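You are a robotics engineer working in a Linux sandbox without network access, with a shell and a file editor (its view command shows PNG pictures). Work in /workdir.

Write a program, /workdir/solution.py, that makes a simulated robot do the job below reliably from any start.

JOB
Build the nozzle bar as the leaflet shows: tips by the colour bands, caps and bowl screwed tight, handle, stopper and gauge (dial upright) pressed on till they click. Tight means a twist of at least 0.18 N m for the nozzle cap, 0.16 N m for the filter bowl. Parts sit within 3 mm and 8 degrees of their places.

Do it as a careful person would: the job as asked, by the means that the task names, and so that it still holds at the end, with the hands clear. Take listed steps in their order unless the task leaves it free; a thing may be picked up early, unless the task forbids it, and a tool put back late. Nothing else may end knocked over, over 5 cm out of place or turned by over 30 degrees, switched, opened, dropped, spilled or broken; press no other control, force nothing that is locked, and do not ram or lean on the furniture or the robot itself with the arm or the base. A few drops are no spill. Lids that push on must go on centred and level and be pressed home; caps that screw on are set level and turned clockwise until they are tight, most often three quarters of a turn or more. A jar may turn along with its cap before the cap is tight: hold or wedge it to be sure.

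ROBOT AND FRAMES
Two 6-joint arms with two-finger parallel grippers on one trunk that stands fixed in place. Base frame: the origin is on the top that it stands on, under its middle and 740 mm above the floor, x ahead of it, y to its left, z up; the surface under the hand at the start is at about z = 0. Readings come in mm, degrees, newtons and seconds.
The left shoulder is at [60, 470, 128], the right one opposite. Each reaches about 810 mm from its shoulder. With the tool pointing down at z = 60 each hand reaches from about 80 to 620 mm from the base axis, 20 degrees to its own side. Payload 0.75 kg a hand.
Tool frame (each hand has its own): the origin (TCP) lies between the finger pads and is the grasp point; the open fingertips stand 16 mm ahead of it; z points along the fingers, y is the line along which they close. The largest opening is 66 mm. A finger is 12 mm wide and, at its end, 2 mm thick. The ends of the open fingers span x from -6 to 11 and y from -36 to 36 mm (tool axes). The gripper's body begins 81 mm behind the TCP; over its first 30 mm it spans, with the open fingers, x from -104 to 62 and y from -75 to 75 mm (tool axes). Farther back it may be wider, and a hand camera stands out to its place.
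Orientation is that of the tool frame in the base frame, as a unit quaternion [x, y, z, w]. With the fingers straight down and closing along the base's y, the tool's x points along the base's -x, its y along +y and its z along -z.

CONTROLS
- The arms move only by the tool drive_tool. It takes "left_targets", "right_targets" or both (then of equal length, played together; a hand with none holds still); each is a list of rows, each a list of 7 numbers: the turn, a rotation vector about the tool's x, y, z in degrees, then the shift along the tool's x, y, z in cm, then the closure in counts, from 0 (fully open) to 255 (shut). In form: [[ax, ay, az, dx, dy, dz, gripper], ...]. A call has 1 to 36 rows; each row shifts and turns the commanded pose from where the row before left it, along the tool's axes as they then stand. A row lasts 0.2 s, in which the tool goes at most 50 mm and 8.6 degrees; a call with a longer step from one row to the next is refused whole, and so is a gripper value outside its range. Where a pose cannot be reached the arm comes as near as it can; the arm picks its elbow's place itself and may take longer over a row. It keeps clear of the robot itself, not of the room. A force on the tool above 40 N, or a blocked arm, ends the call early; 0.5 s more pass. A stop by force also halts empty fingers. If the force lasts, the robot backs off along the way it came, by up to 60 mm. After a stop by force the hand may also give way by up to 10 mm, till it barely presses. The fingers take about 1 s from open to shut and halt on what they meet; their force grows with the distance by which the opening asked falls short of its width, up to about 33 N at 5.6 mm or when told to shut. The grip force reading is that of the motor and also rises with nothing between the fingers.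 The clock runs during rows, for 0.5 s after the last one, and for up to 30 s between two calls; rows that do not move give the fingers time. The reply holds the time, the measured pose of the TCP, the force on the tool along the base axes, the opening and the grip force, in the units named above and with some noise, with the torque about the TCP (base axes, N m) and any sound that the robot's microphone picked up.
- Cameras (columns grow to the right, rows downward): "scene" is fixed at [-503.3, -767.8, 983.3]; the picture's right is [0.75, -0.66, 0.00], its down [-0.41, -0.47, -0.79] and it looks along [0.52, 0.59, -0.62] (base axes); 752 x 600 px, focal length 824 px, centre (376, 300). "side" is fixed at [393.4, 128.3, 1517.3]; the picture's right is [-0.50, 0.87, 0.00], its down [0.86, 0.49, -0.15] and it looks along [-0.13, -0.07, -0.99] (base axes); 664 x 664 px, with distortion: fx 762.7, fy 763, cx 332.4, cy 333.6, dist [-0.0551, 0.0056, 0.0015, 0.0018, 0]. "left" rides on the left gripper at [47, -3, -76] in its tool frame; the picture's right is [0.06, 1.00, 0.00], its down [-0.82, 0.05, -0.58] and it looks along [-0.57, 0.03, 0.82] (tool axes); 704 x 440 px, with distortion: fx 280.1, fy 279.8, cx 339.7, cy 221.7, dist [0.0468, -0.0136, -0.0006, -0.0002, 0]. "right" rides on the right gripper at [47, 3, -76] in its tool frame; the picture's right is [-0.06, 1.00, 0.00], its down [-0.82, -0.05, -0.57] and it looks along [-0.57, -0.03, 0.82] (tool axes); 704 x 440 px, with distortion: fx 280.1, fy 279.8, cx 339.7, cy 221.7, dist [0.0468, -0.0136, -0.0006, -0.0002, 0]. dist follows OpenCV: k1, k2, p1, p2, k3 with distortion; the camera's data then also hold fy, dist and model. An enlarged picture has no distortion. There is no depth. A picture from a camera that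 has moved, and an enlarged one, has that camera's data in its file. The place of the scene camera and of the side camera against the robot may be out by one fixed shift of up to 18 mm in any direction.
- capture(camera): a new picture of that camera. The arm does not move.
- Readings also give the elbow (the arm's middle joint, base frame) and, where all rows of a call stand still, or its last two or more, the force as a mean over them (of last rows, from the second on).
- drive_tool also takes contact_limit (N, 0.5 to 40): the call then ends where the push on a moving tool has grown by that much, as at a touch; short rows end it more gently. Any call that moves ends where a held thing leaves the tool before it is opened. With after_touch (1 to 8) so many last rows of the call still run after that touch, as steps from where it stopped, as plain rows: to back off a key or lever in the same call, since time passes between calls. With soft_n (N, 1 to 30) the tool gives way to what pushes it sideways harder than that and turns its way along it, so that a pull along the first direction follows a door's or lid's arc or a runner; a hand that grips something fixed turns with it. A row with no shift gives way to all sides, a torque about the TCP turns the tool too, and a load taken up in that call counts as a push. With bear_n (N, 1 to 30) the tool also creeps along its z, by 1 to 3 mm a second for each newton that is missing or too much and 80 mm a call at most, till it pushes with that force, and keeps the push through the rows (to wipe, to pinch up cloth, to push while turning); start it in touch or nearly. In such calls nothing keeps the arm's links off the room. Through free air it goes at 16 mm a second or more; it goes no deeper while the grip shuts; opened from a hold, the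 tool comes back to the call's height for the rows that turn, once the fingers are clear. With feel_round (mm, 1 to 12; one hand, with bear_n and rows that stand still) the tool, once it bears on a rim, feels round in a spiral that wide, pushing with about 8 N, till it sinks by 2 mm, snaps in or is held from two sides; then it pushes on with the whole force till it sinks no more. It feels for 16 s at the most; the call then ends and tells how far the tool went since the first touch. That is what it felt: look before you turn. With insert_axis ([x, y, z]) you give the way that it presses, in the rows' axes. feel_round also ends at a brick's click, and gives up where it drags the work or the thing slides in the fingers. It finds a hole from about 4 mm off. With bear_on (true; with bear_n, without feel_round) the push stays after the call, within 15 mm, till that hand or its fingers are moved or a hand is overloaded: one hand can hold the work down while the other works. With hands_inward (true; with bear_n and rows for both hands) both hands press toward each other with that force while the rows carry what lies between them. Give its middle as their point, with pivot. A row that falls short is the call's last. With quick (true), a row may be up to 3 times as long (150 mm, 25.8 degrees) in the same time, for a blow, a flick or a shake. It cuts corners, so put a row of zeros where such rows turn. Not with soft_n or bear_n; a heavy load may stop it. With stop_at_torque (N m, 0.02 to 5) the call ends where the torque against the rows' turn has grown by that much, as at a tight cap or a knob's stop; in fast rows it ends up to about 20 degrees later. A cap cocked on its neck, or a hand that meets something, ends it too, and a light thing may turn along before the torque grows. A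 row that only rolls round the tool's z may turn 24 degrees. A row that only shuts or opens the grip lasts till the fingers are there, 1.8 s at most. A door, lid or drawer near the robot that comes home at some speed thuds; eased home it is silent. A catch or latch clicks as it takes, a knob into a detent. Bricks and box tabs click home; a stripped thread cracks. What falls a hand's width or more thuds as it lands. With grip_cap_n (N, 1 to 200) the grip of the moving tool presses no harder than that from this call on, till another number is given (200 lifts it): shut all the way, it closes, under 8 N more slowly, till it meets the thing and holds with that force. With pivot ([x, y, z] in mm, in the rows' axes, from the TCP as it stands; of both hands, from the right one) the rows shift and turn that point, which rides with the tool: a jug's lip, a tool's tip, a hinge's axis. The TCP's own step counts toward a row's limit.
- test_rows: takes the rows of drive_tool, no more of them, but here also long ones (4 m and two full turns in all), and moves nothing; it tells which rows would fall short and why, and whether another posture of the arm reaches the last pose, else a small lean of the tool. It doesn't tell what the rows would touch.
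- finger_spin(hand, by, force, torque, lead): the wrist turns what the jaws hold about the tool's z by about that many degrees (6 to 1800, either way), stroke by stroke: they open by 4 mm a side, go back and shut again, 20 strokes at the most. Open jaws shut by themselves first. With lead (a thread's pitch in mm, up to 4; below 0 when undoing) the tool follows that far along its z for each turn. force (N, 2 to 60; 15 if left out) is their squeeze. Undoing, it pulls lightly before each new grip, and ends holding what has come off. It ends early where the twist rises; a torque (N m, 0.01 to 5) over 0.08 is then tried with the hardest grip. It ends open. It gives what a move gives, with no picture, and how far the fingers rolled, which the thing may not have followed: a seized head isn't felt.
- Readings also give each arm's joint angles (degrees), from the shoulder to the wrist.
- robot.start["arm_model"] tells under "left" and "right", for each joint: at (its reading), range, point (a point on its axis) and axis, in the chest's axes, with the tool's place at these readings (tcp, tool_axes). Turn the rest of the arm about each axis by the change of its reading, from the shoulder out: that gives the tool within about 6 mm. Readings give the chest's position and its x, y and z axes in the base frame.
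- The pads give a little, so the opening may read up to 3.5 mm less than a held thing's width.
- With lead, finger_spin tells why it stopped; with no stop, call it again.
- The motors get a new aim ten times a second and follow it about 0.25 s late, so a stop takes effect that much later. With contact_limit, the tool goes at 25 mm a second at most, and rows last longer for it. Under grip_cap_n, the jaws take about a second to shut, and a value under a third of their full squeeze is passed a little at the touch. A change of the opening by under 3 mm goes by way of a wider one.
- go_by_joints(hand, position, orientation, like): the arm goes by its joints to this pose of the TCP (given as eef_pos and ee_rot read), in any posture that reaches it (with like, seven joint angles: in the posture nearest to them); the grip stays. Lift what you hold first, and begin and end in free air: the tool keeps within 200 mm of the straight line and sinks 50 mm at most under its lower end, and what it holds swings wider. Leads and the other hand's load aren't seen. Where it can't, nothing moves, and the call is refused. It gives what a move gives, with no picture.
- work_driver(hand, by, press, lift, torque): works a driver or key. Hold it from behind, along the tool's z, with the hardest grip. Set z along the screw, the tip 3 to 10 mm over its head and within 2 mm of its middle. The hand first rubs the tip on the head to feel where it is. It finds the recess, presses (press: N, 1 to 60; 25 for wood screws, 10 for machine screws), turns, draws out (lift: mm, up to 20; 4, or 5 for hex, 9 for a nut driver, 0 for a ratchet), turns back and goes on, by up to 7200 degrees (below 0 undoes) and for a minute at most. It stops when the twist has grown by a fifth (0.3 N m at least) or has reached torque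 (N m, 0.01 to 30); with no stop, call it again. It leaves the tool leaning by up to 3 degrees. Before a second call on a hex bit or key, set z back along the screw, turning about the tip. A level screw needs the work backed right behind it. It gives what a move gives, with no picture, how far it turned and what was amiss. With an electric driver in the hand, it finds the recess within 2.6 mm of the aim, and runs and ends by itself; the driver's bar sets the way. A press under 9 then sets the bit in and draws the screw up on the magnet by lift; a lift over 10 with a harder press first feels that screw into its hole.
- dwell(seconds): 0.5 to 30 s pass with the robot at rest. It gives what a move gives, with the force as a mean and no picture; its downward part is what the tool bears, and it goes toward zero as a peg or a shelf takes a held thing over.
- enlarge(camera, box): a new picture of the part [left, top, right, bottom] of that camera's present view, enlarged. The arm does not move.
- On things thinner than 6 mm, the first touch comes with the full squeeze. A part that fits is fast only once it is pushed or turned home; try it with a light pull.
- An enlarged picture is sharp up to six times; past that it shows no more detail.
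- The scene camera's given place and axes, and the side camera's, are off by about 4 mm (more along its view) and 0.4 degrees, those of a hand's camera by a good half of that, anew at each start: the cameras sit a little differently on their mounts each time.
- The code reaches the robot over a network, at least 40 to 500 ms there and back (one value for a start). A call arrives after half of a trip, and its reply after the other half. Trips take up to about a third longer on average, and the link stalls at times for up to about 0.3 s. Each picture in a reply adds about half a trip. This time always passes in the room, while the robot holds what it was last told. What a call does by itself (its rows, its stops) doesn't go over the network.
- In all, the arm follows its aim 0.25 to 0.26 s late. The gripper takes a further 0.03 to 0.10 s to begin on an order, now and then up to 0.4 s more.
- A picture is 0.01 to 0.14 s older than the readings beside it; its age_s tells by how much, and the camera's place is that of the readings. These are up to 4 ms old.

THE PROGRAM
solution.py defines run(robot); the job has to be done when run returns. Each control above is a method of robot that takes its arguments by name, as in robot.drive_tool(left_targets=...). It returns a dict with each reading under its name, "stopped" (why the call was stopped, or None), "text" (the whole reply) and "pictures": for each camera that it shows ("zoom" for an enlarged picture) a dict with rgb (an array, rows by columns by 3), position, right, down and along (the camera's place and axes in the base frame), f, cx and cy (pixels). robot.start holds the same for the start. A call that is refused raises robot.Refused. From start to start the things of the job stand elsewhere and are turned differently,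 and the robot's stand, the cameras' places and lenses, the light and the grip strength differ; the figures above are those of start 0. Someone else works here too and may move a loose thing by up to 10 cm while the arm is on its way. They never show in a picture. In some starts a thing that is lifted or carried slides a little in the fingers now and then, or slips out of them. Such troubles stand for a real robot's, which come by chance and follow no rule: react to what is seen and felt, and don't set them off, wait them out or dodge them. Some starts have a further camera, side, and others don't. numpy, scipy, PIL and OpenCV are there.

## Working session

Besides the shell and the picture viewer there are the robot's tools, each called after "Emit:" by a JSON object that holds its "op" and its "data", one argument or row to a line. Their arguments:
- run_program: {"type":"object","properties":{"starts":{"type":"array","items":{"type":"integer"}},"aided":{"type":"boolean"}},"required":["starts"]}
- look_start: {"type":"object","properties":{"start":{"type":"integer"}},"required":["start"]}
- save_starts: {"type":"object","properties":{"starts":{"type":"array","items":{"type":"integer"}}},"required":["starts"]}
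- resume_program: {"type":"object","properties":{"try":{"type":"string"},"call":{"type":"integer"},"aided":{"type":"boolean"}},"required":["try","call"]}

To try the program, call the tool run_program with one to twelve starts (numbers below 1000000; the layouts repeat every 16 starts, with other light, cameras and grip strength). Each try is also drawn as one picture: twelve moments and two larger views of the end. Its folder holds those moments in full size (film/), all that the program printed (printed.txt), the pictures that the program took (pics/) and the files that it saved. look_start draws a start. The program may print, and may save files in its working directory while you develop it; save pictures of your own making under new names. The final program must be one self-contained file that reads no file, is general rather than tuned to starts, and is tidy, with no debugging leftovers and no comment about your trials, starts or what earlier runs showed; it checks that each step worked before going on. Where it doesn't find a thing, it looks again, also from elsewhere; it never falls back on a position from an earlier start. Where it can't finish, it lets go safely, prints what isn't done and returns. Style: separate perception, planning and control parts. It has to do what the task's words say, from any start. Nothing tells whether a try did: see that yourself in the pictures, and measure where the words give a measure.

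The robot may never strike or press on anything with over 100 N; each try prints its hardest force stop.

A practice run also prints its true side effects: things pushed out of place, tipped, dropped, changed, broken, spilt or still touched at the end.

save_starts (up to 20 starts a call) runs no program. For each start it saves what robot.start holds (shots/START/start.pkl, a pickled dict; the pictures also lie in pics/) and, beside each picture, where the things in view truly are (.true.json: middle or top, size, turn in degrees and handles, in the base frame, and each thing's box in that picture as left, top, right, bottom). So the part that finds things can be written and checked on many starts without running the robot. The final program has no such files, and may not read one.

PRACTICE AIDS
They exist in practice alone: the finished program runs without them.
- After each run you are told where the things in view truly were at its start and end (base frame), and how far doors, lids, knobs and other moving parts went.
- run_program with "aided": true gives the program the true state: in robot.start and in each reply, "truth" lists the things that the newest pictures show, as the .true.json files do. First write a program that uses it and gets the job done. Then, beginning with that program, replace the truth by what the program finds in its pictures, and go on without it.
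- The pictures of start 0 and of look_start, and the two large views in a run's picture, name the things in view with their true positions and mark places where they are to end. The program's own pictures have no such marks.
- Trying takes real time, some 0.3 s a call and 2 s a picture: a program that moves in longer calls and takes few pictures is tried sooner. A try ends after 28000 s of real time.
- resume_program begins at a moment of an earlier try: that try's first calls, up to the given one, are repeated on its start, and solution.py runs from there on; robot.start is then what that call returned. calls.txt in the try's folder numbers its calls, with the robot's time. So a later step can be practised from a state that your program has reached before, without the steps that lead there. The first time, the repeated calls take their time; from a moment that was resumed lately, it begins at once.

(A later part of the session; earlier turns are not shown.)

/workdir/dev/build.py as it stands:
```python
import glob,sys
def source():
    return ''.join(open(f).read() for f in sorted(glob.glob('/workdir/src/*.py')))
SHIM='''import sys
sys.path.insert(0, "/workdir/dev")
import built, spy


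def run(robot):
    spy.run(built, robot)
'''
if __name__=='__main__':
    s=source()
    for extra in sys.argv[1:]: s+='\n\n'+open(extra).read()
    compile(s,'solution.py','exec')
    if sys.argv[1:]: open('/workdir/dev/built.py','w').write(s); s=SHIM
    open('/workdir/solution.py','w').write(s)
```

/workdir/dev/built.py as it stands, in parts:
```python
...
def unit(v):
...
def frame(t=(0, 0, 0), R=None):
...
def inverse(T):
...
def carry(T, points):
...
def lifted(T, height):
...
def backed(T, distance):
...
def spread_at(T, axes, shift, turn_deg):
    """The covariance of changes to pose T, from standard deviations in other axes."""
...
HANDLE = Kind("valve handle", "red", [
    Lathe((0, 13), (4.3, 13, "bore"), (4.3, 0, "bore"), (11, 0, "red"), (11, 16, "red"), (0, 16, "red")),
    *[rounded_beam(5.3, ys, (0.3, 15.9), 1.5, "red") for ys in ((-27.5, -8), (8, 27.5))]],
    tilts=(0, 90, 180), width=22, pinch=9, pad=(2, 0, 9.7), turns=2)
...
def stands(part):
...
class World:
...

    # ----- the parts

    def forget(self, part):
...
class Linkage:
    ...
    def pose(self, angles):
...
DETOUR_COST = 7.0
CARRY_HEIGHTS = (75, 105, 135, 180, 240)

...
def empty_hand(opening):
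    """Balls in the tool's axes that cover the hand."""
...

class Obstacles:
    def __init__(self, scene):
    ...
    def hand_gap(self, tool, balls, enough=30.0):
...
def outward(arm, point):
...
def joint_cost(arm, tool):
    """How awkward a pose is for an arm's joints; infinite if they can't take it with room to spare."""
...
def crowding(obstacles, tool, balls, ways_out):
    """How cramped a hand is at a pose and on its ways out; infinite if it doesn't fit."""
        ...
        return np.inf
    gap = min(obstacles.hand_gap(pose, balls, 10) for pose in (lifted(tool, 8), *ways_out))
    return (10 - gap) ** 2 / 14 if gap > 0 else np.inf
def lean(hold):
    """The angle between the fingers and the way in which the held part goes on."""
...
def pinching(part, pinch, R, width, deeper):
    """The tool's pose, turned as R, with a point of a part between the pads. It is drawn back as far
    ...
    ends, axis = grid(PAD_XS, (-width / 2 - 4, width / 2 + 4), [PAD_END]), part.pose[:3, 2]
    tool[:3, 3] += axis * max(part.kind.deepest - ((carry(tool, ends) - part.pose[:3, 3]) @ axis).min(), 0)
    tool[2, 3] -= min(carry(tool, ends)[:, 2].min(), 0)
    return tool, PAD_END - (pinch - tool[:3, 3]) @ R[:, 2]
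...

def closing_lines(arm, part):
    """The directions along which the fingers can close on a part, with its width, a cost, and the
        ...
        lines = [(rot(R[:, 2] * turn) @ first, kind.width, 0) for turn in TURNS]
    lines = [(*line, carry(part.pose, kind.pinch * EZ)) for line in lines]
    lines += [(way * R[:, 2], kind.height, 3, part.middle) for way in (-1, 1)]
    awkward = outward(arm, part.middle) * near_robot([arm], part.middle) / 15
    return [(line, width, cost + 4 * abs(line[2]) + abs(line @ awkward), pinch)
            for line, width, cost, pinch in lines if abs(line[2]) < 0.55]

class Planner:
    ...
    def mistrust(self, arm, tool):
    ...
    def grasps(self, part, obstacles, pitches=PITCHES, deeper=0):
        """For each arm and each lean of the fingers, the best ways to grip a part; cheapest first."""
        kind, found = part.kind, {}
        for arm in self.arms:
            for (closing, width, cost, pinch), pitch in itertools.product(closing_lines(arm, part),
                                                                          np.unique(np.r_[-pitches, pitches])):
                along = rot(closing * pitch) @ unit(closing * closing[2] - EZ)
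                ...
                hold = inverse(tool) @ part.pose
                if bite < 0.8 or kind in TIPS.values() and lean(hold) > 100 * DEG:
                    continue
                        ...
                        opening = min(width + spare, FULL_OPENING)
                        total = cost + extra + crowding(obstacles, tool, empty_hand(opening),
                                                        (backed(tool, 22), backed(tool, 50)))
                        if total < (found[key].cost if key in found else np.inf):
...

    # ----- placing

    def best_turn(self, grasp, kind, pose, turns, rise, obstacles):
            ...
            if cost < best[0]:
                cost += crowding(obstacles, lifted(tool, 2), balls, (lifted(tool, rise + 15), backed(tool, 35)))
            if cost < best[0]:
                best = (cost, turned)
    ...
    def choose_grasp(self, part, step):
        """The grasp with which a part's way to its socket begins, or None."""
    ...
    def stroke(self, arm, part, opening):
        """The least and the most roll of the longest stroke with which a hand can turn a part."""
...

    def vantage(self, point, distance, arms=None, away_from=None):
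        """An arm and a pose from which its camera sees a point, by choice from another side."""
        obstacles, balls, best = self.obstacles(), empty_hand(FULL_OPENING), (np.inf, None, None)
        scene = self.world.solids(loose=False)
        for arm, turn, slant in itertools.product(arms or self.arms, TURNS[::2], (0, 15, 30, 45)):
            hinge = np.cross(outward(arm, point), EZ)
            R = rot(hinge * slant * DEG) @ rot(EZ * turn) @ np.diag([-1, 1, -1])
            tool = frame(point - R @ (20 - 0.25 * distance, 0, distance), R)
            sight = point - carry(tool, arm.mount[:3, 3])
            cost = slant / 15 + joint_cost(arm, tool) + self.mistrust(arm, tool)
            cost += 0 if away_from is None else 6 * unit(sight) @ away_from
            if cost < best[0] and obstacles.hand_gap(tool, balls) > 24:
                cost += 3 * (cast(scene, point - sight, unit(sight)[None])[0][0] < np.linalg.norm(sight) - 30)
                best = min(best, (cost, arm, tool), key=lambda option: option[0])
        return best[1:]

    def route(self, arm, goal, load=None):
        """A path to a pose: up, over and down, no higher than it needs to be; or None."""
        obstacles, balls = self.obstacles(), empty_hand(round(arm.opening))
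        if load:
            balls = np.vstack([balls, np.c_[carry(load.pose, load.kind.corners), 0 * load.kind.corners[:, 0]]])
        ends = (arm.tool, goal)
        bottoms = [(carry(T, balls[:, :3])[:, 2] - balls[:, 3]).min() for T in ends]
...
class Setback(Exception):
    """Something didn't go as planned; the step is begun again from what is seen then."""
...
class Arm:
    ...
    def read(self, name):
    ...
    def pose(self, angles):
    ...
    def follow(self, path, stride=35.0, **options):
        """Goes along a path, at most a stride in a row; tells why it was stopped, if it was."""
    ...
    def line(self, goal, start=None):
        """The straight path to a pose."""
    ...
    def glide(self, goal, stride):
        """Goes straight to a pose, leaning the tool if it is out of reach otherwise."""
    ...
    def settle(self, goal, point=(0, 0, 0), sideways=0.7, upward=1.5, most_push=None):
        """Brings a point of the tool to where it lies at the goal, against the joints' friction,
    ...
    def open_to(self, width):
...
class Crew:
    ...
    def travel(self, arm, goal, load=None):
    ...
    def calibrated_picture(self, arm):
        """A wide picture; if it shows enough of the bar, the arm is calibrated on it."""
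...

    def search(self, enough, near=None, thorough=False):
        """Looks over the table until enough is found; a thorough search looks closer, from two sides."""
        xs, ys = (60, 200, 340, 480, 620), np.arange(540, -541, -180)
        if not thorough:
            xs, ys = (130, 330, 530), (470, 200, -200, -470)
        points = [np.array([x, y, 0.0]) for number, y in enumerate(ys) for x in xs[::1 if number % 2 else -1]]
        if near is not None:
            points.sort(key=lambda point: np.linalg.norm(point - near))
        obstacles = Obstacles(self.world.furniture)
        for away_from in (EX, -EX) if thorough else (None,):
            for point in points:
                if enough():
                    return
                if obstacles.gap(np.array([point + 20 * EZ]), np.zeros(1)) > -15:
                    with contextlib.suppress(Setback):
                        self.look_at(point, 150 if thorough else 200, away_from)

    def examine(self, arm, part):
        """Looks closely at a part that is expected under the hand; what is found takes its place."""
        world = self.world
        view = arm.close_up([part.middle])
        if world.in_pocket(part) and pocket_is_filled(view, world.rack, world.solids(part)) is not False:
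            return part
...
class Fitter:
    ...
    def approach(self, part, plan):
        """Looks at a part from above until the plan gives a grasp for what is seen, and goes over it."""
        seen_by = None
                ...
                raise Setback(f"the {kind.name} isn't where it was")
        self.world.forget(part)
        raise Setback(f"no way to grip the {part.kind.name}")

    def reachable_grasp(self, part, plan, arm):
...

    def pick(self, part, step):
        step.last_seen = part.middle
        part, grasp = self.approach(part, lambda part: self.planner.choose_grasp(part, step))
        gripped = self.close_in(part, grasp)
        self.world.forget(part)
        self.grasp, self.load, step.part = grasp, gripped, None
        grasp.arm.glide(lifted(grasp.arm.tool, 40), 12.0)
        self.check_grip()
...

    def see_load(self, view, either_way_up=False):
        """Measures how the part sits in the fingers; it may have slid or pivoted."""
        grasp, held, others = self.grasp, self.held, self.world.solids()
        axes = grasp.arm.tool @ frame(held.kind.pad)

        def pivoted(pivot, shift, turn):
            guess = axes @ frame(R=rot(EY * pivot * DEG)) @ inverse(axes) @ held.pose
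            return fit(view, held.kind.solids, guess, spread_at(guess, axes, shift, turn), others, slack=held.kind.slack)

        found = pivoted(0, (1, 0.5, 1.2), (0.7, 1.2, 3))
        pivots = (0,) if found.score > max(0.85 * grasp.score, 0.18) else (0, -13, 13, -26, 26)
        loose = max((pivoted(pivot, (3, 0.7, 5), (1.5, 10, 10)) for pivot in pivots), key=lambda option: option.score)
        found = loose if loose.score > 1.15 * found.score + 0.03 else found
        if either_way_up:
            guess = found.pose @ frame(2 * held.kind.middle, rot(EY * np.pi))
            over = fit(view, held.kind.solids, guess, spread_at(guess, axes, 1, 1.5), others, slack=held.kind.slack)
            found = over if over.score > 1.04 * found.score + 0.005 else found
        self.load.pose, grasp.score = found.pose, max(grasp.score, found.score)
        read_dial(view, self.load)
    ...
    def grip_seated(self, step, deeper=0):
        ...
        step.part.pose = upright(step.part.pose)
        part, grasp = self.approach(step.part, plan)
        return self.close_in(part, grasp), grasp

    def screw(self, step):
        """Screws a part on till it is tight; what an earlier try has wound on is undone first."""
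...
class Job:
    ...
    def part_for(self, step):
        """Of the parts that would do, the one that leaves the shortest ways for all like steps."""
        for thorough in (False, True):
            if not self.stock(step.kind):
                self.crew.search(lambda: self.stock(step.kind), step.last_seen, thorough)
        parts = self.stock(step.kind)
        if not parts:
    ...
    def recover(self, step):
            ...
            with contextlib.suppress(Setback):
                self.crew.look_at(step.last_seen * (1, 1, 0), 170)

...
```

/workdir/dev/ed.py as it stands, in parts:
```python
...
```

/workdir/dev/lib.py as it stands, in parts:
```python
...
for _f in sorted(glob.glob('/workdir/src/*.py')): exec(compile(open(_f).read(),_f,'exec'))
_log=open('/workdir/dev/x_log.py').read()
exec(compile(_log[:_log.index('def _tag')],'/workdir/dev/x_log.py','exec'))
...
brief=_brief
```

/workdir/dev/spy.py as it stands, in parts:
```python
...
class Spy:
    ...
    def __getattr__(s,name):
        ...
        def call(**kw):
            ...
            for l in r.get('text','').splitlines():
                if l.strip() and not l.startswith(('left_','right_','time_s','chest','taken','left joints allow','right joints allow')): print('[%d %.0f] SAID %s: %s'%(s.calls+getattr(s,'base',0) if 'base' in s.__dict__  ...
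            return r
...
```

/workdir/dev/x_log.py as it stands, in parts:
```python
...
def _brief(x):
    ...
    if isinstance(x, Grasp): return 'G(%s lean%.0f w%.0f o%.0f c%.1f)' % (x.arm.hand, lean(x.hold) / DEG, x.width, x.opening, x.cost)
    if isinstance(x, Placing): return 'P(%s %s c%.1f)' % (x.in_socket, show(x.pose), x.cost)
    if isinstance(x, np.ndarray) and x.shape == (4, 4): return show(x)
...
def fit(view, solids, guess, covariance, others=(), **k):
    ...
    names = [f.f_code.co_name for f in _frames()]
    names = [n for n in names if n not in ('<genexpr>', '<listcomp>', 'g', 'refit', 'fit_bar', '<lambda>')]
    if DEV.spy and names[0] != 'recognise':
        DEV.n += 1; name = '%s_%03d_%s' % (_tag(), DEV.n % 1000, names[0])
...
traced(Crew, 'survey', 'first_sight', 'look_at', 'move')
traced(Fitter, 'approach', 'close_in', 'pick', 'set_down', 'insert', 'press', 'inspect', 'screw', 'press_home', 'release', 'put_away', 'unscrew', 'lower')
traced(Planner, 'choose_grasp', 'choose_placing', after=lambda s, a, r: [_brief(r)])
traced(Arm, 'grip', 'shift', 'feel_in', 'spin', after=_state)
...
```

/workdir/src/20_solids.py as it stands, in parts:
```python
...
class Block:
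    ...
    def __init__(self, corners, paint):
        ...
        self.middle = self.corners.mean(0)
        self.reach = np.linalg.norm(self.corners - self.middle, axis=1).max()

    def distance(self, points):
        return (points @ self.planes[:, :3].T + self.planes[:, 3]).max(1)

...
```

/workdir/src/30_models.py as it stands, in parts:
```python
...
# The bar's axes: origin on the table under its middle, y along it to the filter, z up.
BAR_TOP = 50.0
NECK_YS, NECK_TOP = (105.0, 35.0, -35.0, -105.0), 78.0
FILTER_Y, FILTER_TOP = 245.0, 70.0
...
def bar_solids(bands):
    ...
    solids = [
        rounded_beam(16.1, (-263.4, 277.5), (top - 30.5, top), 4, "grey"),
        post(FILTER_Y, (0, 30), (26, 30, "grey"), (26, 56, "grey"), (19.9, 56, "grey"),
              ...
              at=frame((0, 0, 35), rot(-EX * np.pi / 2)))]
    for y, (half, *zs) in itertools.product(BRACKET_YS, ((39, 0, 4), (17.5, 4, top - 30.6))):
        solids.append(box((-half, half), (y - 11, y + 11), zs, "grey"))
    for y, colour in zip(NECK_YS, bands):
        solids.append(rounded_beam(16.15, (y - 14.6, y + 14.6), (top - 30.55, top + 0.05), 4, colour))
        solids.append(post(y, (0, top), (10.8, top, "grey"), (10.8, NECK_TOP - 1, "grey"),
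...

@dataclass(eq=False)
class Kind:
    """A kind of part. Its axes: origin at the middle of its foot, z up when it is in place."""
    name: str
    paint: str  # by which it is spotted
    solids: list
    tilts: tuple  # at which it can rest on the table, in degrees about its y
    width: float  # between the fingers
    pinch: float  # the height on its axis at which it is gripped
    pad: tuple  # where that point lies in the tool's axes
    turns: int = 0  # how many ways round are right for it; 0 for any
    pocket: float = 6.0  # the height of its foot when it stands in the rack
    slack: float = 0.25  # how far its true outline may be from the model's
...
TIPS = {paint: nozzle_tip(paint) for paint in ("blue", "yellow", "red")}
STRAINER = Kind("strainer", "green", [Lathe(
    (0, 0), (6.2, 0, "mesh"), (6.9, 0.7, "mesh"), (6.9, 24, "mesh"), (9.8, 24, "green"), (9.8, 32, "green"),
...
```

```bash
cd /workdir/dev && python3 - <<'EOF'
from ed import *
# ---- shade for held parts
between('80','''    def see_load(self''','''        self.load.pose, grasp.score''','''    def see_load(self, view, either_way_up=False):
        """Measures how the part sits in the fingers, which shade it; it may have slid or pivoted."""
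        grasp, held, others = self.grasp, self.held, self.world.solids()
        axes = grasp.arm.tool @ frame(held.kind.pad)

        def fit_from(guess, shift, turn):
            return fit(view, held.kind.solids, guess, spread_at(guess, axes, shift, turn), others,
                       slack=held.kind.slack, shade=1.0)

        found = fit_from(held.pose, (1, 0.5, 1.2), (0.7, 1.2, 3))
        pivots = (0,) if found.score > max(0.85 * grasp.score, 0.25) else (0, -13, 13, -26, 26)
        guesses = [axes @ frame(R=rot(EY * pivot * DEG)) @ inverse(axes) @ held.pose for pivot in pivots]
        loose = max((fit_from(guess, (3, 0.7, 5), (1.5, 10, 10)) for guess in guesses), key=lambda option: option.score)
        found = loose if loose.score > 1.15 * found.score + 0.03 else found
        if either_way_up:
            over = fit_from(found.pose @ held.kind.flip, 1, 1.5)
            found = over if over.score > 1.04 * found.score + 0.005 else found
''')
sub('30','''        self.reach = np.linalg.norm(self.corners - self.middle, axis=1).max()

    def resting''','''        self.reach = np.linalg.norm(self.corners - self.middle, axis=1).max()
        self.flip = frame(2 * self.middle, rot(EY * np.pi))

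    def resting''')
sub('30','''BAR_TOP = 50.0
''','''BEAM_HALF, BEAM_YS, BEAM_FOOT, BAR_TOP = 16.1, (-263.4, 277.5), 19.5, 50.0
''')
sub('30','rounded_beam(16.1, (-263.4, 277.5), (top - 30.5, top), 4, "grey")','rounded_beam(BEAM_HALF, BEAM_YS, (BEAM_FOOT, top), 4, "grey")')
sub('30','(17.5, 4, top - 30.6)','(17.5, 4, BEAM_FOOT - 0.1)')
sub('30','rounded_beam(16.15, (y - 14.6, y + 14.6), (top - 30.55, top + 0.05), 4, colour)','rounded_beam(BEAM_HALF + 0.05, (y - 14.6, y + 14.6), (BEAM_FOOT - 0.05, top + 0.05), 4, colour)')
sub('57','''    # ----- the parts
''','''    def under_bar(self, point):
        x, y, z = carry(inverse(self.bar), point)
        return abs(x) < BEAM_HALF and BEAM_YS[0] < y < BEAM_YS[1] and z < BEAM_FOOT - 4

    # ----- the parts
''')
# ---- vantage
between('65','''    def vantage(self''','''    def route(self''','''    def vantage(self, point, distance, arms=None, away_from=None):
        """An arm and a pose from which its camera sees a point, by choice from another side; from low
        down if the point lies under the bar."""
        obstacles, balls, best = self.obstacles(), empty_hand(FULL_OPENING), (np.inf, None, None)
        scene, low = self.world.solids(loose=False), self.world.under_bar(point)
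        for arm, turn, farther in itertools.product(arms or self.arms, TURNS[::2], (0, 45)):
            ways = [rot(EZ * side * DEG) @ self.world.bar[:3, 0] for side in (-30, 0, 30, 150, 180, 210)]
            for way, slant in itertools.product(*((ways, (40, 52)) if low else ([outward(arm, point)], (0, 15, 30, 45)))):
                R = rot(np.cross(way, EZ) * slant * DEG) @ rot(EZ * turn) @ np.diag([-1, 1, -1])
                tool = frame(point - R @ (20 - 0.25 * (distance + farther), 0, distance + farther), R)
                sight = point - carry(tool, arm.mount[:3, 3])
                cost = farther / 10 + joint_cost(arm, tool) + self.mistrust(arm, tool)
                cost += 12 * abs(sight[2] / (sight @ self.world.bar[:3, 0])) if low else slant / 15
                cost += 0 if away_from is None else 6 * unit(sight) @ away_from
                if cost < best[0] and obstacles.hand_gap(tool, balls) > 24:
                    hidden = np.linalg.norm(sight) - cast(scene, point - sight, unit(sight)[None])[0][0]
                    best = min(best, (cost + 3 * (hidden > 30), arm, tool), key=lambda option: option[0])
        return best[1:]

''')
# ---- shove
sub('65','''def closing_lines(arm, part):''','''@dataclass
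class Shove:
    """A push along the table with a fingertip: the tool's first pose, and its stroke."""
    arm: "Arm"
    opening: float
    fingertip: np.ndarray
    start: np.ndarray
    stroke: np.ndarray
    cost: float


def closing_lines(arm, part):''')
sub('65','''    # ----- placing
''','''    def shove(self, part):
        """The best way to push a part to where it has more room, or None."""
        obstacles, corners, options = self.obstacles(part), carry(part.pose, part.kind.corners), []
        lengths, run_up = np.arange(0, 70, 3), 10
        for way in (rot(EZ * turn) @ EX for turn in TURNS):
            gaps = np.array([obstacles.gap(corners + length * way, np.zeros(len(corners)), 0) for length in lengths])
            middles = part.middle * (1, 1, 0) + np.outer(lengths, way)
            room = np.minimum(np.min([distance_to(obstacles.solids, middles + z * EZ) for z in (8, 35)], 0), 45)
            tip = middles[0] + (((corners - part.middle) @ way).min() - run_up) * way + 4 * EZ
            for arm, pitch, side, opening in itertools.product(self.arms, np.array([15, 35, 50, 60]) * DEG, (-1, 1),
                                                               (0, FULL_OPENING)):
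                along = way * np.sin(pitch) - EZ * np.cos(pitch)
                closing = side * (way * np.cos(pitch) + EZ * np.sin(pitch))
                R, fingertip = np.c_[np.cross(closing, along), closing, along], np.array([2.5, -side * opening / 2, PAD_END])
                start, balls = frame(tip - R @ fingertip, R), empty_hand(opening)
                cost = joint_cost(arm, start) + self.mistrust(arm, start) + pitch
                if cost < np.inf and obstacles.hand_gap(backed(start, 40), balls) > 10:
                    for length, gap, gain in zip(lengths, gaps, room - room[0]):
                        end = frame((run_up + length) * way) @ start
                        if gap < gaps[0] - 3 or obstacles.hand_gap(end, balls, 2) < 1:
                            break
                        if gain > 8:
                            options.append(Shove(arm, opening, fingertip, start, (run_up + length) * way,
                                                 cost + length / 30 - gain / 2))
        return min(options, key=lambda option: option.cost, default=None)

    # ----- placing
''')
sub('80','''        """Looks at a part from above until the plan gives a grasp for what is seen, and goes over it."""''',
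'''        """Looks at a part until the plan gives a grasp for what is seen, and goes over it; tells the part
        as it was seen last, and the grasp if there is one."""''')
sub('80','''        self.world.forget(part)
        raise Setback(f"no way to grip the {part.kind.name}")
''','''        return part, None
''')
sub('80','''        gripped = self.close_in(part, grasp)
''','''        if not grasp:
            self.shove(part)
            raise Setback(f"the {part.kind.name} can't be gripped where it lay")
        gripped = self.close_in(part, grasp)
''')
sub('80','''    def pick(self, part, step):''','''    def shove(self, part):
        """Pushes a loose part out of a tight place, if that can be done."""
        shove = self.planner.shove(part) if part in self.world.loose else None
        self.world.forget(part)
        if shove:
            arm, start = shove.arm, shove.start
            self.planner.failures.append((arm, start))
            self.crew.travel(arm, backed(start, 40))
            arm.open_to(shove.opening)
            self.crew.calibrated_picture(arm)
            arm.glide(backed(start, 8), 10.0)
            arm.settle(start, shove.fingertip, sideways=1.5, upward=2)
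            arm.glide(frame(shove.stroke) @ start, 5.0)
            arm.follow(arm.line(start) + arm.line(backed(start, 40), start), 10.0)
            self.world.loose.append(Part(part.kind, frame(shove.stroke - 10 * unit(shove.stroke)) @ part.pose))

    def pick(self, part, step):''')
sub('80','''        part, grasp = self.approach(step.part, plan)
''','''        part, grasp = self.approach(step.part, plan)
        if not grasp:
            raise Setback(f"no way to grip the {part.kind.name}")
''')
# ---- search
between('75','''    def search(self''','''    def examine(self''','''    def search(self, enough, near=None, thorough=False):
        """Looks over the table until enough is found, if possible beginning near a point. A thorough
        search also looks closer, from two sides, and under the bar."""
        def rows(xs, ys):
            return [np.array([x, y, BEAM_FOOT]) for number, y in enumerate(ys) for x in xs[::1 if number % 2 else -1]]

        looks = [(0, point, 180, None) for point in rows((130, 330, 530), (470, 200, -200, -470))]
        if thorough:
            close = rows((60, 200, 340, 480, 620), np.arange(540, -541, -180))
            looks += [(delay, point, 130, side) for delay, side in ((60, EX), (160, -EX)) for point in close]
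            looks += [(100, carry(self.world.bar, (0, y, 6)), 110, None) for y in np.linspace(-225, 225, 4)]
        if near is not None:
            looks.sort(key=lambda look: look[0] + np.linalg.norm(look[1] - near))
        obstacles = Obstacles(self.world.furniture)
        for _, point, distance, away_from in looks:
            if enough():
                return
            if obstacles.gap(point[None], np.zeros(1)) > -15:
                with contextlib.suppress(Setback):
                    self.look_at(point, distance, away_from)

''')
sub('90','''        for thorough in (False, True):
            if not self.stock(step.kind):
                self.crew.search(lambda: self.stock(step.kind), step.last_seen, thorough)
''','''        self.crew.search(lambda: self.stock(step.kind), step.last_seen, thorough=True)
''')
sub('90','''self.crew.look_at(step.last_seen * (1, 1, 0), 170)''','''self.crew.look_at((*step.last_seen[:2], BEAM_FOOT), 150)''')
EOF
sed -i "s/'taken',/'taken','2.03 times',/" spy.py; sed -i "s/if l.strip() and not l.startswith/if l.strip() and 'of its own' not in l and not l.startswith/" spy.py
sed -i "s/'<lambda>')\]/'<lambda>', 'fit_from')]/; s/if DEV.spy and names\[0\] != 'recognise':/if DEV.spy and names[0] != 'recognise' and names[1] != 'follow_rack':/; s/'put_away', 'unscrew', 'lower')/'shove')/; s/traced(Planner, 'choose_grasp', 'choose_placing',/traced(Planner, 'choose_grasp', 'choose_placing', 'shove',/" x_log.py
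python3 - <<'EOF'
s=open('x_log.py').read()
s=s.replace("    if isinstance(x, Placing):","    if isinstance(x, Shove): return 'S(%s o%.0f %s %s c%.1f)' % (x.arm.hand, x.opening, show(x.start), x.stroke, x.cost)\n    if isinstance(x, Placing):")
open('x_log.py','w').write(s)
EOF
cat > t_shove.py <<'EOF'
from lib import *
job=load('../runs/026_start61/ck0163.pkl'); w=job.world; P=job.crew.planner
w.bar_model=bar_solids(w.bands)
print(show(w.bar),show(w.rack)); step=job.next_step(); print(step.name)
for x,y,turn in ((-6,-150,0),(0,-150,90),(0,-105,45),(0,35,90),(5,150,0),(20,0,90),(-22,0,90),(0,245,0)):
    p=Part(TIPS['yellow'],w.bar@frame((x,y,0))@TIPS['yellow'].resting(105,turn*DEG)); w.loose.append(p)
    t=time.time(); v=P.vantage(p.middle,75); t1=time.time()-t
    t=time.time(); g=P.choose_grasp(p,step); t2=time.time()-t
    t=time.time(); s=P.shove(p); t3=time.time()-t
    print((x,y,turn),brief(v),'%.1f'%t1,brief(g),'%.1f'%t2,brief(s),'%.1f'%t3); w.loose.remove(p)
EOF
python3 t_shove.py
```

```text
[315.  45.   0.] t0.0 y0.0 [190.93  49.07   0.  ] t0.0 y0.2
yellow tip 3
(-6, -150, 0) (left, [ 250.67 -105.     55.76] t128.0 y180.0) 0.1 None 0.2 S(right o66 [ 294.05 -102.5    40.01] t130.0 y-90.0 [34.  0.  0.] c-3.6) 0.3
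(0, -150, 90) (left, [ 256.67 -105.     55.76] t128.0 y180.0) 0.1 None 0.2 S(right o66 [ 303.52 -102.5    40.01] t130.0 y-90.0 [25.  0.  0.] c-4.9) 0.3
(0, -105, 45) (left, [256.67 -60.    55.76] t128.0 y180.0) 0.1 None 0.2 None 0.3
(0, 35, 90) (left, [225.99  34.38  75.66] t128.0 y166.8) 0.1 None 0.2 None 0.3
(5, 150, 0) (left, [219.28 195.    74.6 ] t128.0 y180.0) 0.1 None 0.2 S(left o66 [333.59 201.23  40.01] t130.0 y-75.0 [-29.94  -8.02   0.  ] c-3.0) 0.3
(20, 0, 90) (left, [335.    35.   128.61] t180.0 y-90.0) 0.1 None 0.2 None 0.3
(-22, 0, 90) (left, [284.34  40.   128.61] t180.0 y-150.0) 0.1 None 0.2 None 0.4
(0, 245, 0) (left, [256.67 290.    55.76] t128.0 y180.0) 0.1 None 0.2 None 0.3
```

```bash
cd /workdir/dev && python3 - <<'EOF'
from ed import *
sub('65','''for pose in (lifted(tool, 8), *ways_out))''','''for pose in ways_out)''')
sub('65','''                        total = cost + extra + crowding(obstacles, tool, empty_hand(opening),
                                                        (backed(tool, 22), backed(tool, 50)))''','''                        first = lifted(tool, 8) if stands(part) else backed(tool, -8 / along[2])
                        total = cost + extra + crowding(obstacles, tool, empty_hand(opening),
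                                                        (first, backed(tool, 22), backed(tool, 50)))''')
sub('65','''crowding(obstacles, lifted(tool, 2), balls, (lifted(tool, rise + 15), backed(tool, 35)))''','''crowding(obstacles, lifted(tool, 2), balls,
                                 (lifted(tool, 10), lifted(tool, rise + 15), backed(tool, 35)))''')
between('65','''    def shove(self''','''    # ----- placing''','''    def way_out(self, grasp, part):
        """Where to take a part first that has just been gripped: straight up, unless it lies under something."""
        tool, obstacles = grasp.arm.tool, self.obstacles(part)
        balls = loaded_hand(grasp.opening, Part(part.kind, grasp.hold))
        is_free = stands(part) or obstacles.hand_gap(lifted(tool, 14), balls) > 2
        return lifted(tool, 40) if is_free else backed(tool, 55)

    def shove(self, part):
        """The best way to push a part, with a finger's end or side, to where it has more room; or None."""
        obstacles, corners, options = self.obstacles(part), carry(part.pose, part.kind.corners), []
        lengths = np.arange(0, 70, 3)
        for way in (rot(EZ * turn) @ EX for turn in TURNS):
            gaps = np.array([obstacles.gap(corners + length * way, np.zeros(len(corners)), 0) for length in lengths])
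            middles = part.middle * (1, 1, 0) + np.outer(lengths, way)
            room = np.minimum(np.min([distance_to(obstacles.solids, middles + z * EZ) for z in (8, 35)], 0), 45)
            contact = middles[0] + (((corners - part.middle) @ way).min() - RUN_UP) * way + 4 * EZ
            for arm, sideways, pitch, up, opening in itertools.product(
                    self.arms, (0, -1, 1), np.array([15, 35, 50, 60]) * DEG, (-1, 1), (0, FULL_OPENING)):
                ahead = rot(EZ * sideways * np.pi / 2) @ way
                along, closing = ahead * np.sin(pitch) - EZ * np.cos(pitch), up * (ahead * np.cos(pitch) + EZ * np.sin(pitch))
                R, fingertip = np.c_[np.cross(closing, along), closing, along], np.array([3, -up * opening / 2, PAD_END])
                start, balls = frame(contact + abs(sideways) * 7 * (ahead - way) - R @ fingertip, R), empty_hand(opening)
                cost = joint_cost(arm, start) + self.mistrust(arm, start) + pitch + 2 * abs(sideways)
                if cost < np.inf and obstacles.hand_gap(backed(start, 40), balls) > 6:
                    for length, gap, gain in zip(lengths, gaps, room - room[0]):
                        stroke = (RUN_UP + length) * way
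                        if gap < gaps[0] - 3 or obstacles.hand_gap(frame(stroke) @ start, balls, 2) < 1:
                            break
                        if length and obstacles.hand_gap(start, balls, 2) > 1:
                            options.append(Shove(arm, opening, fingertip, start, stroke, cost - gain / 2 + 12 / length))
        return min(options, key=lambda option: option.cost, default=None)

''')
sub('65','''CARRY_HEIGHTS =''','''RUN_UP = 6.0
CARRY_HEIGHTS =''')
sub('65','''class Obstacles:''','''def loaded_hand(opening, load):
    """The same with a part in the fingers; its pose is in the tool's axes."""
    return np.vstack([empty_hand(opening), np.pad(carry(load.pose, load.kind.corners), ((0, 0), (0, 1)))])


class Obstacles:''')
sub('65','''        obstacles, balls = self.obstacles(), empty_hand(round(arm.opening))
        if load:
            balls = np.vstack([balls, np.c_[carry(load.pose, load.kind.corners), 0 * load.kind.corners[:, 0]]])
''','''        obstacles, opening = self.obstacles(), round(arm.opening)
        balls = loaded_hand(opening, load) if load else empty_hand(opening)
''')
sub('80','''        grasp.arm.glide(lifted(grasp.arm.tool, 40), 12.0)''','''        grasp.arm.glide(self.planner.way_out(grasp, part), 12.0)''')
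sub('80','''frame(shove.stroke - 10 * unit(shove.stroke))''','''frame(shove.stroke - RUN_UP * unit(shove.stroke))''')
sub('80','''arm.glide(frame(shove.stroke) @ start, 5.0)''','''arm.glide(frame(shove.stroke) @ start, 10.0)''')
EOF
python3 - <<'EOF'
s=open('/workdir/dev/t_shove.py').read()
s=s.replace("(20,0,90),(-22,0,90),(0,245,0))","(20,0,90),(-22,0,90),(0,245,0),(24,35,45),(-24,35,45),(-24,35,0),(25,-35,180),(12,70,90),(-12,105,90))").replace("brief(v),'%.1f'%t1,","")
open('/workdir/dev/t_shove.py','w').write(s)
EOF
python3 t_shove.py
```

```text
[315.  45.   0.] t0.0 y0.0 [190.93  49.07   0.  ] t0.0 y0.2
yellow tip 3
(-6, -150, 0) None 0.2 S(right o66 [ 298.05 -102.     40.01] t130.0 y-90.0 [30.  0.  0.] c-3.9) 0.8
(0, -150, 90) None 0.2 S(right o66 [ 307.52 -102.     40.01] t130.0 y-90.0 [21.  0.  0.] c-4.6) 0.7
(0, -105, 45) None 0.2 S(right o66 [330.42 -32.53  40.01] t130.0 y-90.0 [ -0. -75.   0.] c3.7) 0.8
(0, 35, 90) None 0.2 None 0.8
(5, 150, 0) None 0.2 S(left o66 [309.05 192.    40.01] t130.0 y90.0 [21.  0.  0.] c-5.1) 0.7
(20, 0, 90) None 0.2 S(left o66 [303.83  66.83  36.61] t145.0 y-75.0 [  6.99 -26.08   0.  ] c1.1) 0.8
(-22, 0, 90) None 0.2 S(left o66 [324.25  22.87  36.61] t145.0 y105.0 [-5.44 20.28  0.  ] c2.1) 1.0
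(0, 245, 0) None 0.2 S(left o66 [294.39 267.67  40.93] t120.0 y30.0 [7.79 4.5  0.  ] c7.6) 0.7
(24, 35, 45) None 0.2 S(left o0 [357.19 102.43  17.68] t145.0 y-45.0 [-8.49 -8.49  0.  ] c5.5) 0.7
(-24, 35, 45) None 0.2 S(right o0 [288.42  57.93  17.68] t145.0 y-90.0 [ 0. 75.  0.] c3.2) 0.9
(-24, 35, 0) None 0.2 S(right o0 [288.42  60.1   17.68] t145.0 y-90.0 [ 0. 75.  0.] c3.2) 0.9
(25, -35, 180) None 0.2 S(right o66 [305.45  -9.9   28.67] t165.0 y-90.0 [ 0. 66.  0.] c2.7) 0.8
(12, 70, 90) None 0.2 S(left o66 [304.56 139.17  40.01] t130.0 y-75.0 [  7.76 -28.98   0.  ] c0.9) 0.7
(-12, 105, 90) None 0.2 S(left o66 [325.52 125.53  40.01] t130.0 y105.0 [-17.08  63.75   0.  ] c-4.1) 0.8
```

```bash
cd /workdir/dev && cat > t_g.py <<'EOF'
from lib import *
import collections
job=load('../runs/026_start61/ck0163.pkl'); w=job.world; P=job.crew.planner
w.bar_model=bar_solids(w.bands)
for x,y,turn in ((-24,35,0),(24,0,90),(30,35,0),(-30,0,0),(40,0,0)):
    part=Part(TIPS['yellow'],w.bar@frame((x,y,0))@TIPS['yellow'].resting(105,turn*DEG)); ob=P.obstacles(); kind=part.kind; rows=[]
    for arm in P.arms:
        for (closing,width,cost,pinch),pitch in itertools.product(closing_lines(arm,part),np.unique(np.r_[-PITCHES,PITCHES])):
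            along=rot(closing*pitch)@unit(closing*closing[2]-EZ)
            tool,bite=pinching(part,pinch,np.c_[np.cross(closing,along),closing,along],width,0); hold=inverse(tool)@part.pose
            b=empty_hand(width+8); pts=carry(tool,b[:,:3]); d=np.array([s.distance(carry(inverse(T),pts))-b[:,3] for s,T in ob.solids]+[pts[:,2]-b[:,3]]); i,j=np.unravel_index(d.argmin(),d.shape)
            if bite>0.8 and lean(hold)<100*DEG: rows.append((round(d.min(),1),arm.hand,round(pitch/DEG),closing.round(1),round(joint_cost(arm,tool),1),'solid',i,'ball',b[j].round()))
    rows.sort(key=lambda r:-r[0]); print((x,y,turn),len(P.grasps(part,ob)))
    for r in rows[:3]+[r for r in rows if r[4]<99][:2]: print('  ',*r)
print([ (i,type(s).__name__,carry(T,s.middle).round()) for i,(s,T) in enumerate(ob.solids) if 18<i<24])
EOF
python3 t_g.py
```

```text
(-24, 35, 0) 0
   -1.6 left 0 [-1.  -0.   0.3] 0.4 solid 30 ball [ -2. -19. -13.   0.]
   -1.6 left 0 [ 1.   0.  -0.3] 0.6 solid 30 ball [ -2.  19. -13.   0.]
   -1.6 right 0 [-1.  -0.   0.3] inf solid 30 ball [ -2. -19. -13.   0.]
   -1.6 left 0 [-1.  -0.   0.3] 0.4 solid 30 ball [ -2. -19. -13.   0.]
   -1.6 left 0 [ 1.   0.  -0.3] 0.6 solid 30 ball [ -2.  19. -13.   0.]
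(24, 0, 90) 0
   -8.5 left 0 [ 0.   1.  -0.3] 0.2 solid 39 ball [ 18.   0. -97.  19.]
   -8.5 right 0 [ 0.   1.  -0.3] inf solid 39 ball [ 18.   0. -97.  19.]
   -9.0 left -18 [ 1.  -0.1 -0.2] 0.7 solid 20 ball [ 15. -24. -13.   0.]
   -8.5 left 0 [ 0.   1.  -0.3] 0.2 solid 39 ball [ 18.   0. -97.  19.]
   -9.0 left -18 [ 1.  -0.1 -0.2] 0.7 solid 20 ball [ 15. -24. -13.   0.]
(30, 35, 0) 9
   1.3 left -13 [ 0. -1.  0.] 0.9 solid 54 ball [ 10. -11.  17.   0.]
   1.3 right -13 [ 0. -1.  0.] inf solid 54 ball [ 10. -11.  17.   0.]
   0.7 left -18 [ 0. -1.  0.] 1.0 solid 54 ball [ 10. -11.  17.   0.]
   1.3 left -13 [ 0. -1.  0.] 0.9 solid 54 ball [ 10. -11.  17.   0.]
   0.7 left -18 [ 0. -1.  0.] 1.0 solid 54 ball [ 10. -11.  17.   0.]
(-30, 0, 0) 0
   -7.5 left 0 [-1.  -0.   0.3] 0.4 solid 20 ball [-11. -19. -13.   0.]
   -7.5 left 0 [ 1.   0.  -0.3] 0.5 solid 20 ball [-11.  19. -13.   0.]
   -7.5 right 0 [-1.  -0.   0.3] inf solid 20 ball [-11. -19. -13.   0.]
   -7.5 left 0 [-1.  -0.   0.3] 0.4 solid 20 ball [-11. -19. -13.   0.]
   -7.5 left 0 [ 1.   0.  -0.3] 0.5 solid 20 ball [-11.  19. -13.   0.]
(40, 0, 0) 7
   2.3 left -6 [ 0. -1.  0.] 0.9 solid 54 ball [ 10. -11.  17.   0.]
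   2.3 right -6 [ 0. -1.  0.] inf solid 54 ball [ 10. -11.  17.   0.]
   1.8 left -9 [ 0. -1.  0.] 0.9 solid 54 ball [ 10. -11.  17.   0.]
   2.3 left -6 [ 0. -1.  0.] 0.9 solid 54 ball [ 10. -11.  17.   0.]
   1.8 left -9 [ 0. -1.  0.] 0.9 solid 54 ball [ 10. -11.  17.   0.]
[(19, 'Block', array([507., -34.,  88.])), (20, 'Block', array([315.,  52.,  35.])), (21, 'Lathe', array([315., 290.,  50.])), (22, 'Lathe', array([315., 215.,  64.])), (23, 'Lathe', array([315., 338.,  35.]))]
```

```bash
cd /workdir/dev && python3 - <<'EOF'
from ed import *
sub('65','''    tool[:3, 3] += axis * max(part.kind.deepest - ((carry(tool, ends) - part.pose[:3, 3]) @ axis).min(), 0)
''','''    if width == part.kind.width:
        tool[:3, 3] += axis * max(part.kind.deepest - ((carry(tool, ends) - part.pose[:3, 3]) @ axis).min(), 0)
''')
sub('65','''    lines = [(*line, carry(part.pose, kind.pinch * EZ)) for line in lines]
    lines += [(way * R[:, 2], kind.height, 3, part.middle) for way in (-1, 1)]
''','''    lines = [(*line, carry(part.pose, kind.pinch * EZ)) for line in lines]
    if kind in TIPS.values():
        lines += [(line[0], FLANGE_WIDTH, 3, carry(part.pose, FLANGE_HEIGHT * EZ)) for line in lines]
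    lines += [(way * R[:, 2], kind.height, 3, part.middle) for way in (-1, 1)]
''')
sub('65','''                if bite < 0.8 or kind in TIPS.values() and lean(hold) > 100 * DEG:''','''                if bite < 0.8 or kind in TIPS.values() and (lean(hold) > 100 * DEG) != (width == FLANGE_WIDTH):''')
sub('30','''STRAINER = Kind(''','''FLANGE_WIDTH, FLANGE_HEIGHT = 19.8, 7.4  # where a tip is gripped if the fingers come from its foot
STRAINER = Kind(''')
EOF
python3 t_shove.py
```

```text
[315.  45.   0.] t0.0 y0.0 [190.93  49.07   0.  ] t0.0 y0.2
yellow tip 3
(-6, -150, 0) None 0.6 S(right o66 [ 298.05 -102.     40.01] t130.0 y-90.0 [30.  0.  0.] c-3.9) 0.8
(0, -150, 90) G(right lean101 w20 o35 c17.2) 12.3 S(right o66 [ 307.52 -102.     40.01] t130.0 y-90.0 [21.  0.  0.] c-4.6) 0.8
(0, -105, 45) None 0.5 S(right o66 [330.42 -32.53  40.01] t130.0 y-90.0 [ -0. -75.   0.] c3.7) 0.8
(0, 35, 90) G(left lean103 w20 o35 c17.5) 11.7 None 0.8
(5, 150, 0) None 0.5 S(left o66 [309.05 192.    40.01] t130.0 y90.0 [21.  0.  0.] c-5.1) 0.8
(20, 0, 90) None 0.6 S(left o66 [303.83  66.83  36.61] t145.0 y-75.0 [  6.99 -26.08   0.  ] c1.1) 0.8
(-22, 0, 90) None 0.6 S(left o66 [324.25  22.87  36.61] t145.0 y105.0 [-5.44 20.28  0.  ] c2.1) 1.0
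(0, 245, 0) None 0.4 S(left o66 [294.39 267.67  40.93] t120.0 y30.0 [7.79 4.5  0.  ] c7.6) 0.7
(24, 35, 45) None 0.6 S(left o0 [357.19 102.43  17.68] t145.0 y-45.0 [-8.49 -8.49  0.  ] c5.5) 0.8
(-24, 35, 45) None 0.6 S(right o0 [288.42  57.93  17.68] t145.0 y-90.0 [ 0. 75.  0.] c3.2) 0.9
(-24, 35, 0) G(left lean118 w20 o35 c13.9) 12.9 S(right o0 [288.42  60.1   17.68] t145.0 y-90.0 [ 0. 75.  0.] c3.2) 0.9
(25, -35, 180) G(right lean114 w20 o35 c14.8) 12.1 S(right o66 [305.45  -9.9   28.67] t165.0 y-90.0 [ 0. 66.  0.] c2.7) 0.8
(12, 70, 90) None 0.5 S(left o66 [304.56 139.17  40.01] t130.0 y-75.0 [  7.76 -28.98   0.  ] c0.9) 0.8
(-12, 105, 90) None 0.5 S(left o66 [325.52 125.53  40.01] t130.0 y105.0 [-17.08  63.75   0.  ] c-4.1) 0.8
```

```bash
cd /workdir/dev && python3 - <<'EOF'
from ed import *
sub('65','''    return [(line, width, cost + 4 * abs(line[2]) + abs(line @ awkward), pinch)
            for line, width, cost, pinch in lines if abs(line[2]) < 0.55]''','''    return [(line, width, cost + 4 * abs(line[2]) + abs(line @ awkward), pinch)
            for line, width, cost, pinch in lines if abs(line[2]) < 0.55]''')
sub('65','''        kind, found = part.kind, {}
        for arm in self.arms:
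            for (closing, width, cost, pinch), pitch in itertools.product(closing_lines(arm, part),
                                                                          np.unique(np.r_[-pitches, pitches])):''','''        kind, found = part.kind, {}
        for arm in self.arms:
            lines = [line for line in closing_lines(arm, part) if not self.world.under_bar(line[3])]
            for (closing, width, cost, pinch), pitch in itertools.product(lines, np.unique(np.r_[-pitches, pitches])):''')
EOF
cat > t_shove2.py <<'EOF'
from lib import *
job=load('../runs/026_start61/ck0163.pkl'); w=job.world; P=job.crew.planner
w.bar_model=bar_solids(w.bands)
steps={s.kind:s for st in job_steps(w.bands) for s in st}
for dx in (0,100):
  if dx:
    M=frame((dx,0,0)); w.bar=M@w.bar; w.rack=M@w.rack; w.leaflet=M@w.leaflet
    for p in w.loose+w.fitted: p.pose=M@p.pose
  for kind,tilt_ in ((CAP,90),(SCREEN,90),(BOWL,90),(GAUGE,90),(STRAINER,84),(STOPPER,90),(TIPS['yellow'],105)):
    for side in (-1,1):
      for x in range(20,60):
        p=Part(kind,w.bar@frame((side*x,0,0))@kind.resting(tilt_,90*DEG))
        if distance_to(P.obstacles().solids[20:21],carry(p.pose,kind.corners)).min()>0.5: break
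      w.loose.append(p); g=P.grasps(p,P.obstacles(p)); s=None if g else P.shove(p)
      print(dx,kind.name,side*x,len(g),brief(g[0]) if g else brief(s)); w.loose.remove(p)
EOF
python3 t_shove2.py
```

```text
0 nozzle cap -28 28 G(left lean90 w24 o39 c11.5)
0 nozzle cap 28 6 G(left lean90 w24 o39 c12.3)
0 filter screen -24 16 G(left lean90 w58 o66 c12.6)
0 filter screen 24 1 G(left lean90 w58 o66 c13.8)
0 filter bowl -42 38 G(left lean90 w60 o66 c10.8)
0 filter bowl 42 8 G(left lean90 w60 o66 c11.6)
0 pressure gauge -39 38 G(left lean90 w40 o55 c10.9)
0 pressure gauge 39 10 G(left lean90 w40 o55 c11.7)
0 strainer -20 12 G(left lean90 w32 o40 c18.8)
0 strainer 20 0 S(left o66 [304.16  65.63  36.61] t145.0 y105.0 [  6.99 -26.08   0.  ] c1.2)
0 stopper -20 10 G(left lean90 w28 o43 c14.6)
0 stopper 20 0 S(right o66 [303.4   21.56  36.61] t145.0 y75.0 [ 6.21 23.18  0.  ] c2.3)
0 yellow tip -20 0 S(right o66 [326.17  66.83  36.61] t145.0 y-105.0 [ -6.99 -26.08   0.  ] c1.9)
0 yellow tip 20 0 S(left o66 [303.83  66.83  36.61] t145.0 y-75.0 [  6.99 -26.08   0.  ] c1.1)
100 nozzle cap -28 26 G(left lean90 w24 o39 c11.5)
100 nozzle cap 28 2 G(left lean90 w24 o39 c19.5)
100 filter screen -24 16 G(left lean90 w58 o66 c12.5)
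100 filter screen 24 0 S(left o66 [404.45  90.    28.67] t165.0 y-90.0 [ -0. -21.   0.] c3.5)
100 filter bowl -42 33 G(left lean90 w60 o66 c10.8)
100 filter bowl 42 2 G(left lean90 w60 o66 c15.6)
100 pressure gauge -39 33 G(left lean90 w40 o55 c10.9)
100 pressure gauge 39 3 G(left lean90 w40 o55 c15.8)
100 strainer -20 12 G(left lean90 w32 o40 c18.7)
100 strainer 20 0 S(left o66 [410.4   86.69  28.67] t165.0 y-105.0 [ -3.88 -14.49   0.  ] c5.3)
100 stopper -20 10 G(left lean90 w28 o43 c14.5)
100 stopper 20 0 S(left o66 [409.79  84.44  28.67] t165.0 y-105.0 [ -3.88 -14.49   0.  ] c5.3)
100 yellow tip -20 0 S(left o66 [426.17  66.83  36.61] t145.0 y-105.0 [ -6.99 -26.08   0.  ] c1.2)
100 yellow tip 20 0 S(left o66 [409.17  82.11  28.67] t165.0 y-105.0 [ -3.88 -14.49   0.  ] c5.4)
```

```bash
cd /workdir/dev && sed -n 160,165p ../runs/026_start61/calls.txt && echo /workdir/runs/026_start61/ck0163.pkl > resume.txt && cat > x_stop.py <<'EOF'

DEV.stop = lambda job, step: step.kind is HANDLE or step.tries > 9
EOF
python3 build.py x_log.py x_stop.py
```

```text
160 251.9 s drive_tool
161 252.0 s enlarge
162 253.6 s drive_tool
163 253.7 s capture
164 259.5 s drive_tool
165 259.6 s capture
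```

Emit:
{"op": "resume_program", "data": {
  "try": "026_start61",
  "call": 162
}}

```text
start 61: the program ran to its end; ended at 705 s after 154 calls; force stops 0; side effects: none; picture: runs/027_start61/film.png
truly, at the start (base frame, mm): strainer middle [267.0, 152.0, 16.0], turned 179.0 degrees; strainer middle [214.0, 405.0, 16.0], turned 87.0 degrees; strainer middle [141.0, -360.0, 16.0], turned 146.0 degrees; strainer middle [294.0, 89.0, 16.0], turned 146.0 degrees; blue nozzle tip middle [231.0, 226.0, 13.0], turned 165.0 degrees; blue nozzle tip middle [133.0, -137.0, 13.0], turned -107.0 degrees; yellow nozzle tip middle [138.0, 162.0, 8.0], turned -41.0 degrees; yellow nozzle tip middle [245.0, -33.0, 13.0], turned -55.0 degrees; filter screen middle [379.0, 421.0, 29.0], turned 25.0 degrees; nozzle cap middle [186.0, 335.0, 12.0], turned -122.0 degrees; nozzle cap middle [383.0, 303.0, 12.0], turned -93.0 degrees; nozzle cap middle [187.0, -256.0, 12.0], turned 88.0 degrees; nozzle cap middle [55.0, -262.0, 12.0], turned -87.0 degrees; filter bowl middle [507.0, 320.0, 30.0], turned -101.0 degrees; valve handle middle [299.0, -376.0, 8.0], turned 15.0 degrees; pressure gauge middle [125.0, 75.0, 20.0], turned -156.0 degrees
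truly, at the end (base frame, mm): strainer middle [320.0, 80.0, 70.0], turned -162.0 degrees; strainer middle [214.0, 405.0, 16.0], turned 87.0 degrees; strainer middle [141.0, -360.0, 16.0], turned 146.0 degrees; strainer middle [320.0, 10.0, 70.0], turned 152.0 degrees; blue nozzle tip middle [231.0, 226.0, 13.0], turned 165.0 degrees; blue nozzle tip middle [133.0, -137.0, 13.0], turned -107.0 degrees; yellow nozzle tip middle [320.0, 80.0, 93.0], turned -40.0 degrees; yellow nozzle tip middle [334.0, -103.0, 8.0], turned -38.0 degrees; filter screen middle [379.0, 421.0, 29.0], turned 25.0 degrees; nozzle cap middle [186.0, 335.0, 12.0], turned -122.0 degrees; nozzle cap middle [383.0, 303.0, 12.0], turned -93.0 degrees; nozzle cap middle [187.0, -256.0, 12.0], turned 88.0 degrees; nozzle cap middle [55.0, -262.0, 12.0], turned -87.0 degrees; filter bowl middle [507.0, 320.0, 30.0], turned -101.0 degrees; valve handle middle [299.0, -376.0, 8.0], turned 15.0 degrees; pressure gauge middle [125.0, 75.0, 20.0], turned -156.0 degrees
06:13:00 real 287 cpu 45 {'drive_tool': '101 193s sim 451', 'capture': '46 42s sim 0', 'enlarge': '7 7s sim 0'} yellow tip 3: the yellow tip can't be gripped where it lay | yellow tip 3: the yellow tip can't be gripped where it lay | yellow tip 3: the yellow tip can't be gripped where it lay | yellow tip 3: the yellow tip can't be gripped where it lay | yellow tip 3: the yellow tip can't be gripped where it lay | yellow tip 3: the yellow tip isn't where it was | yellow tip 3: the yellow tip isn't where it was
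```

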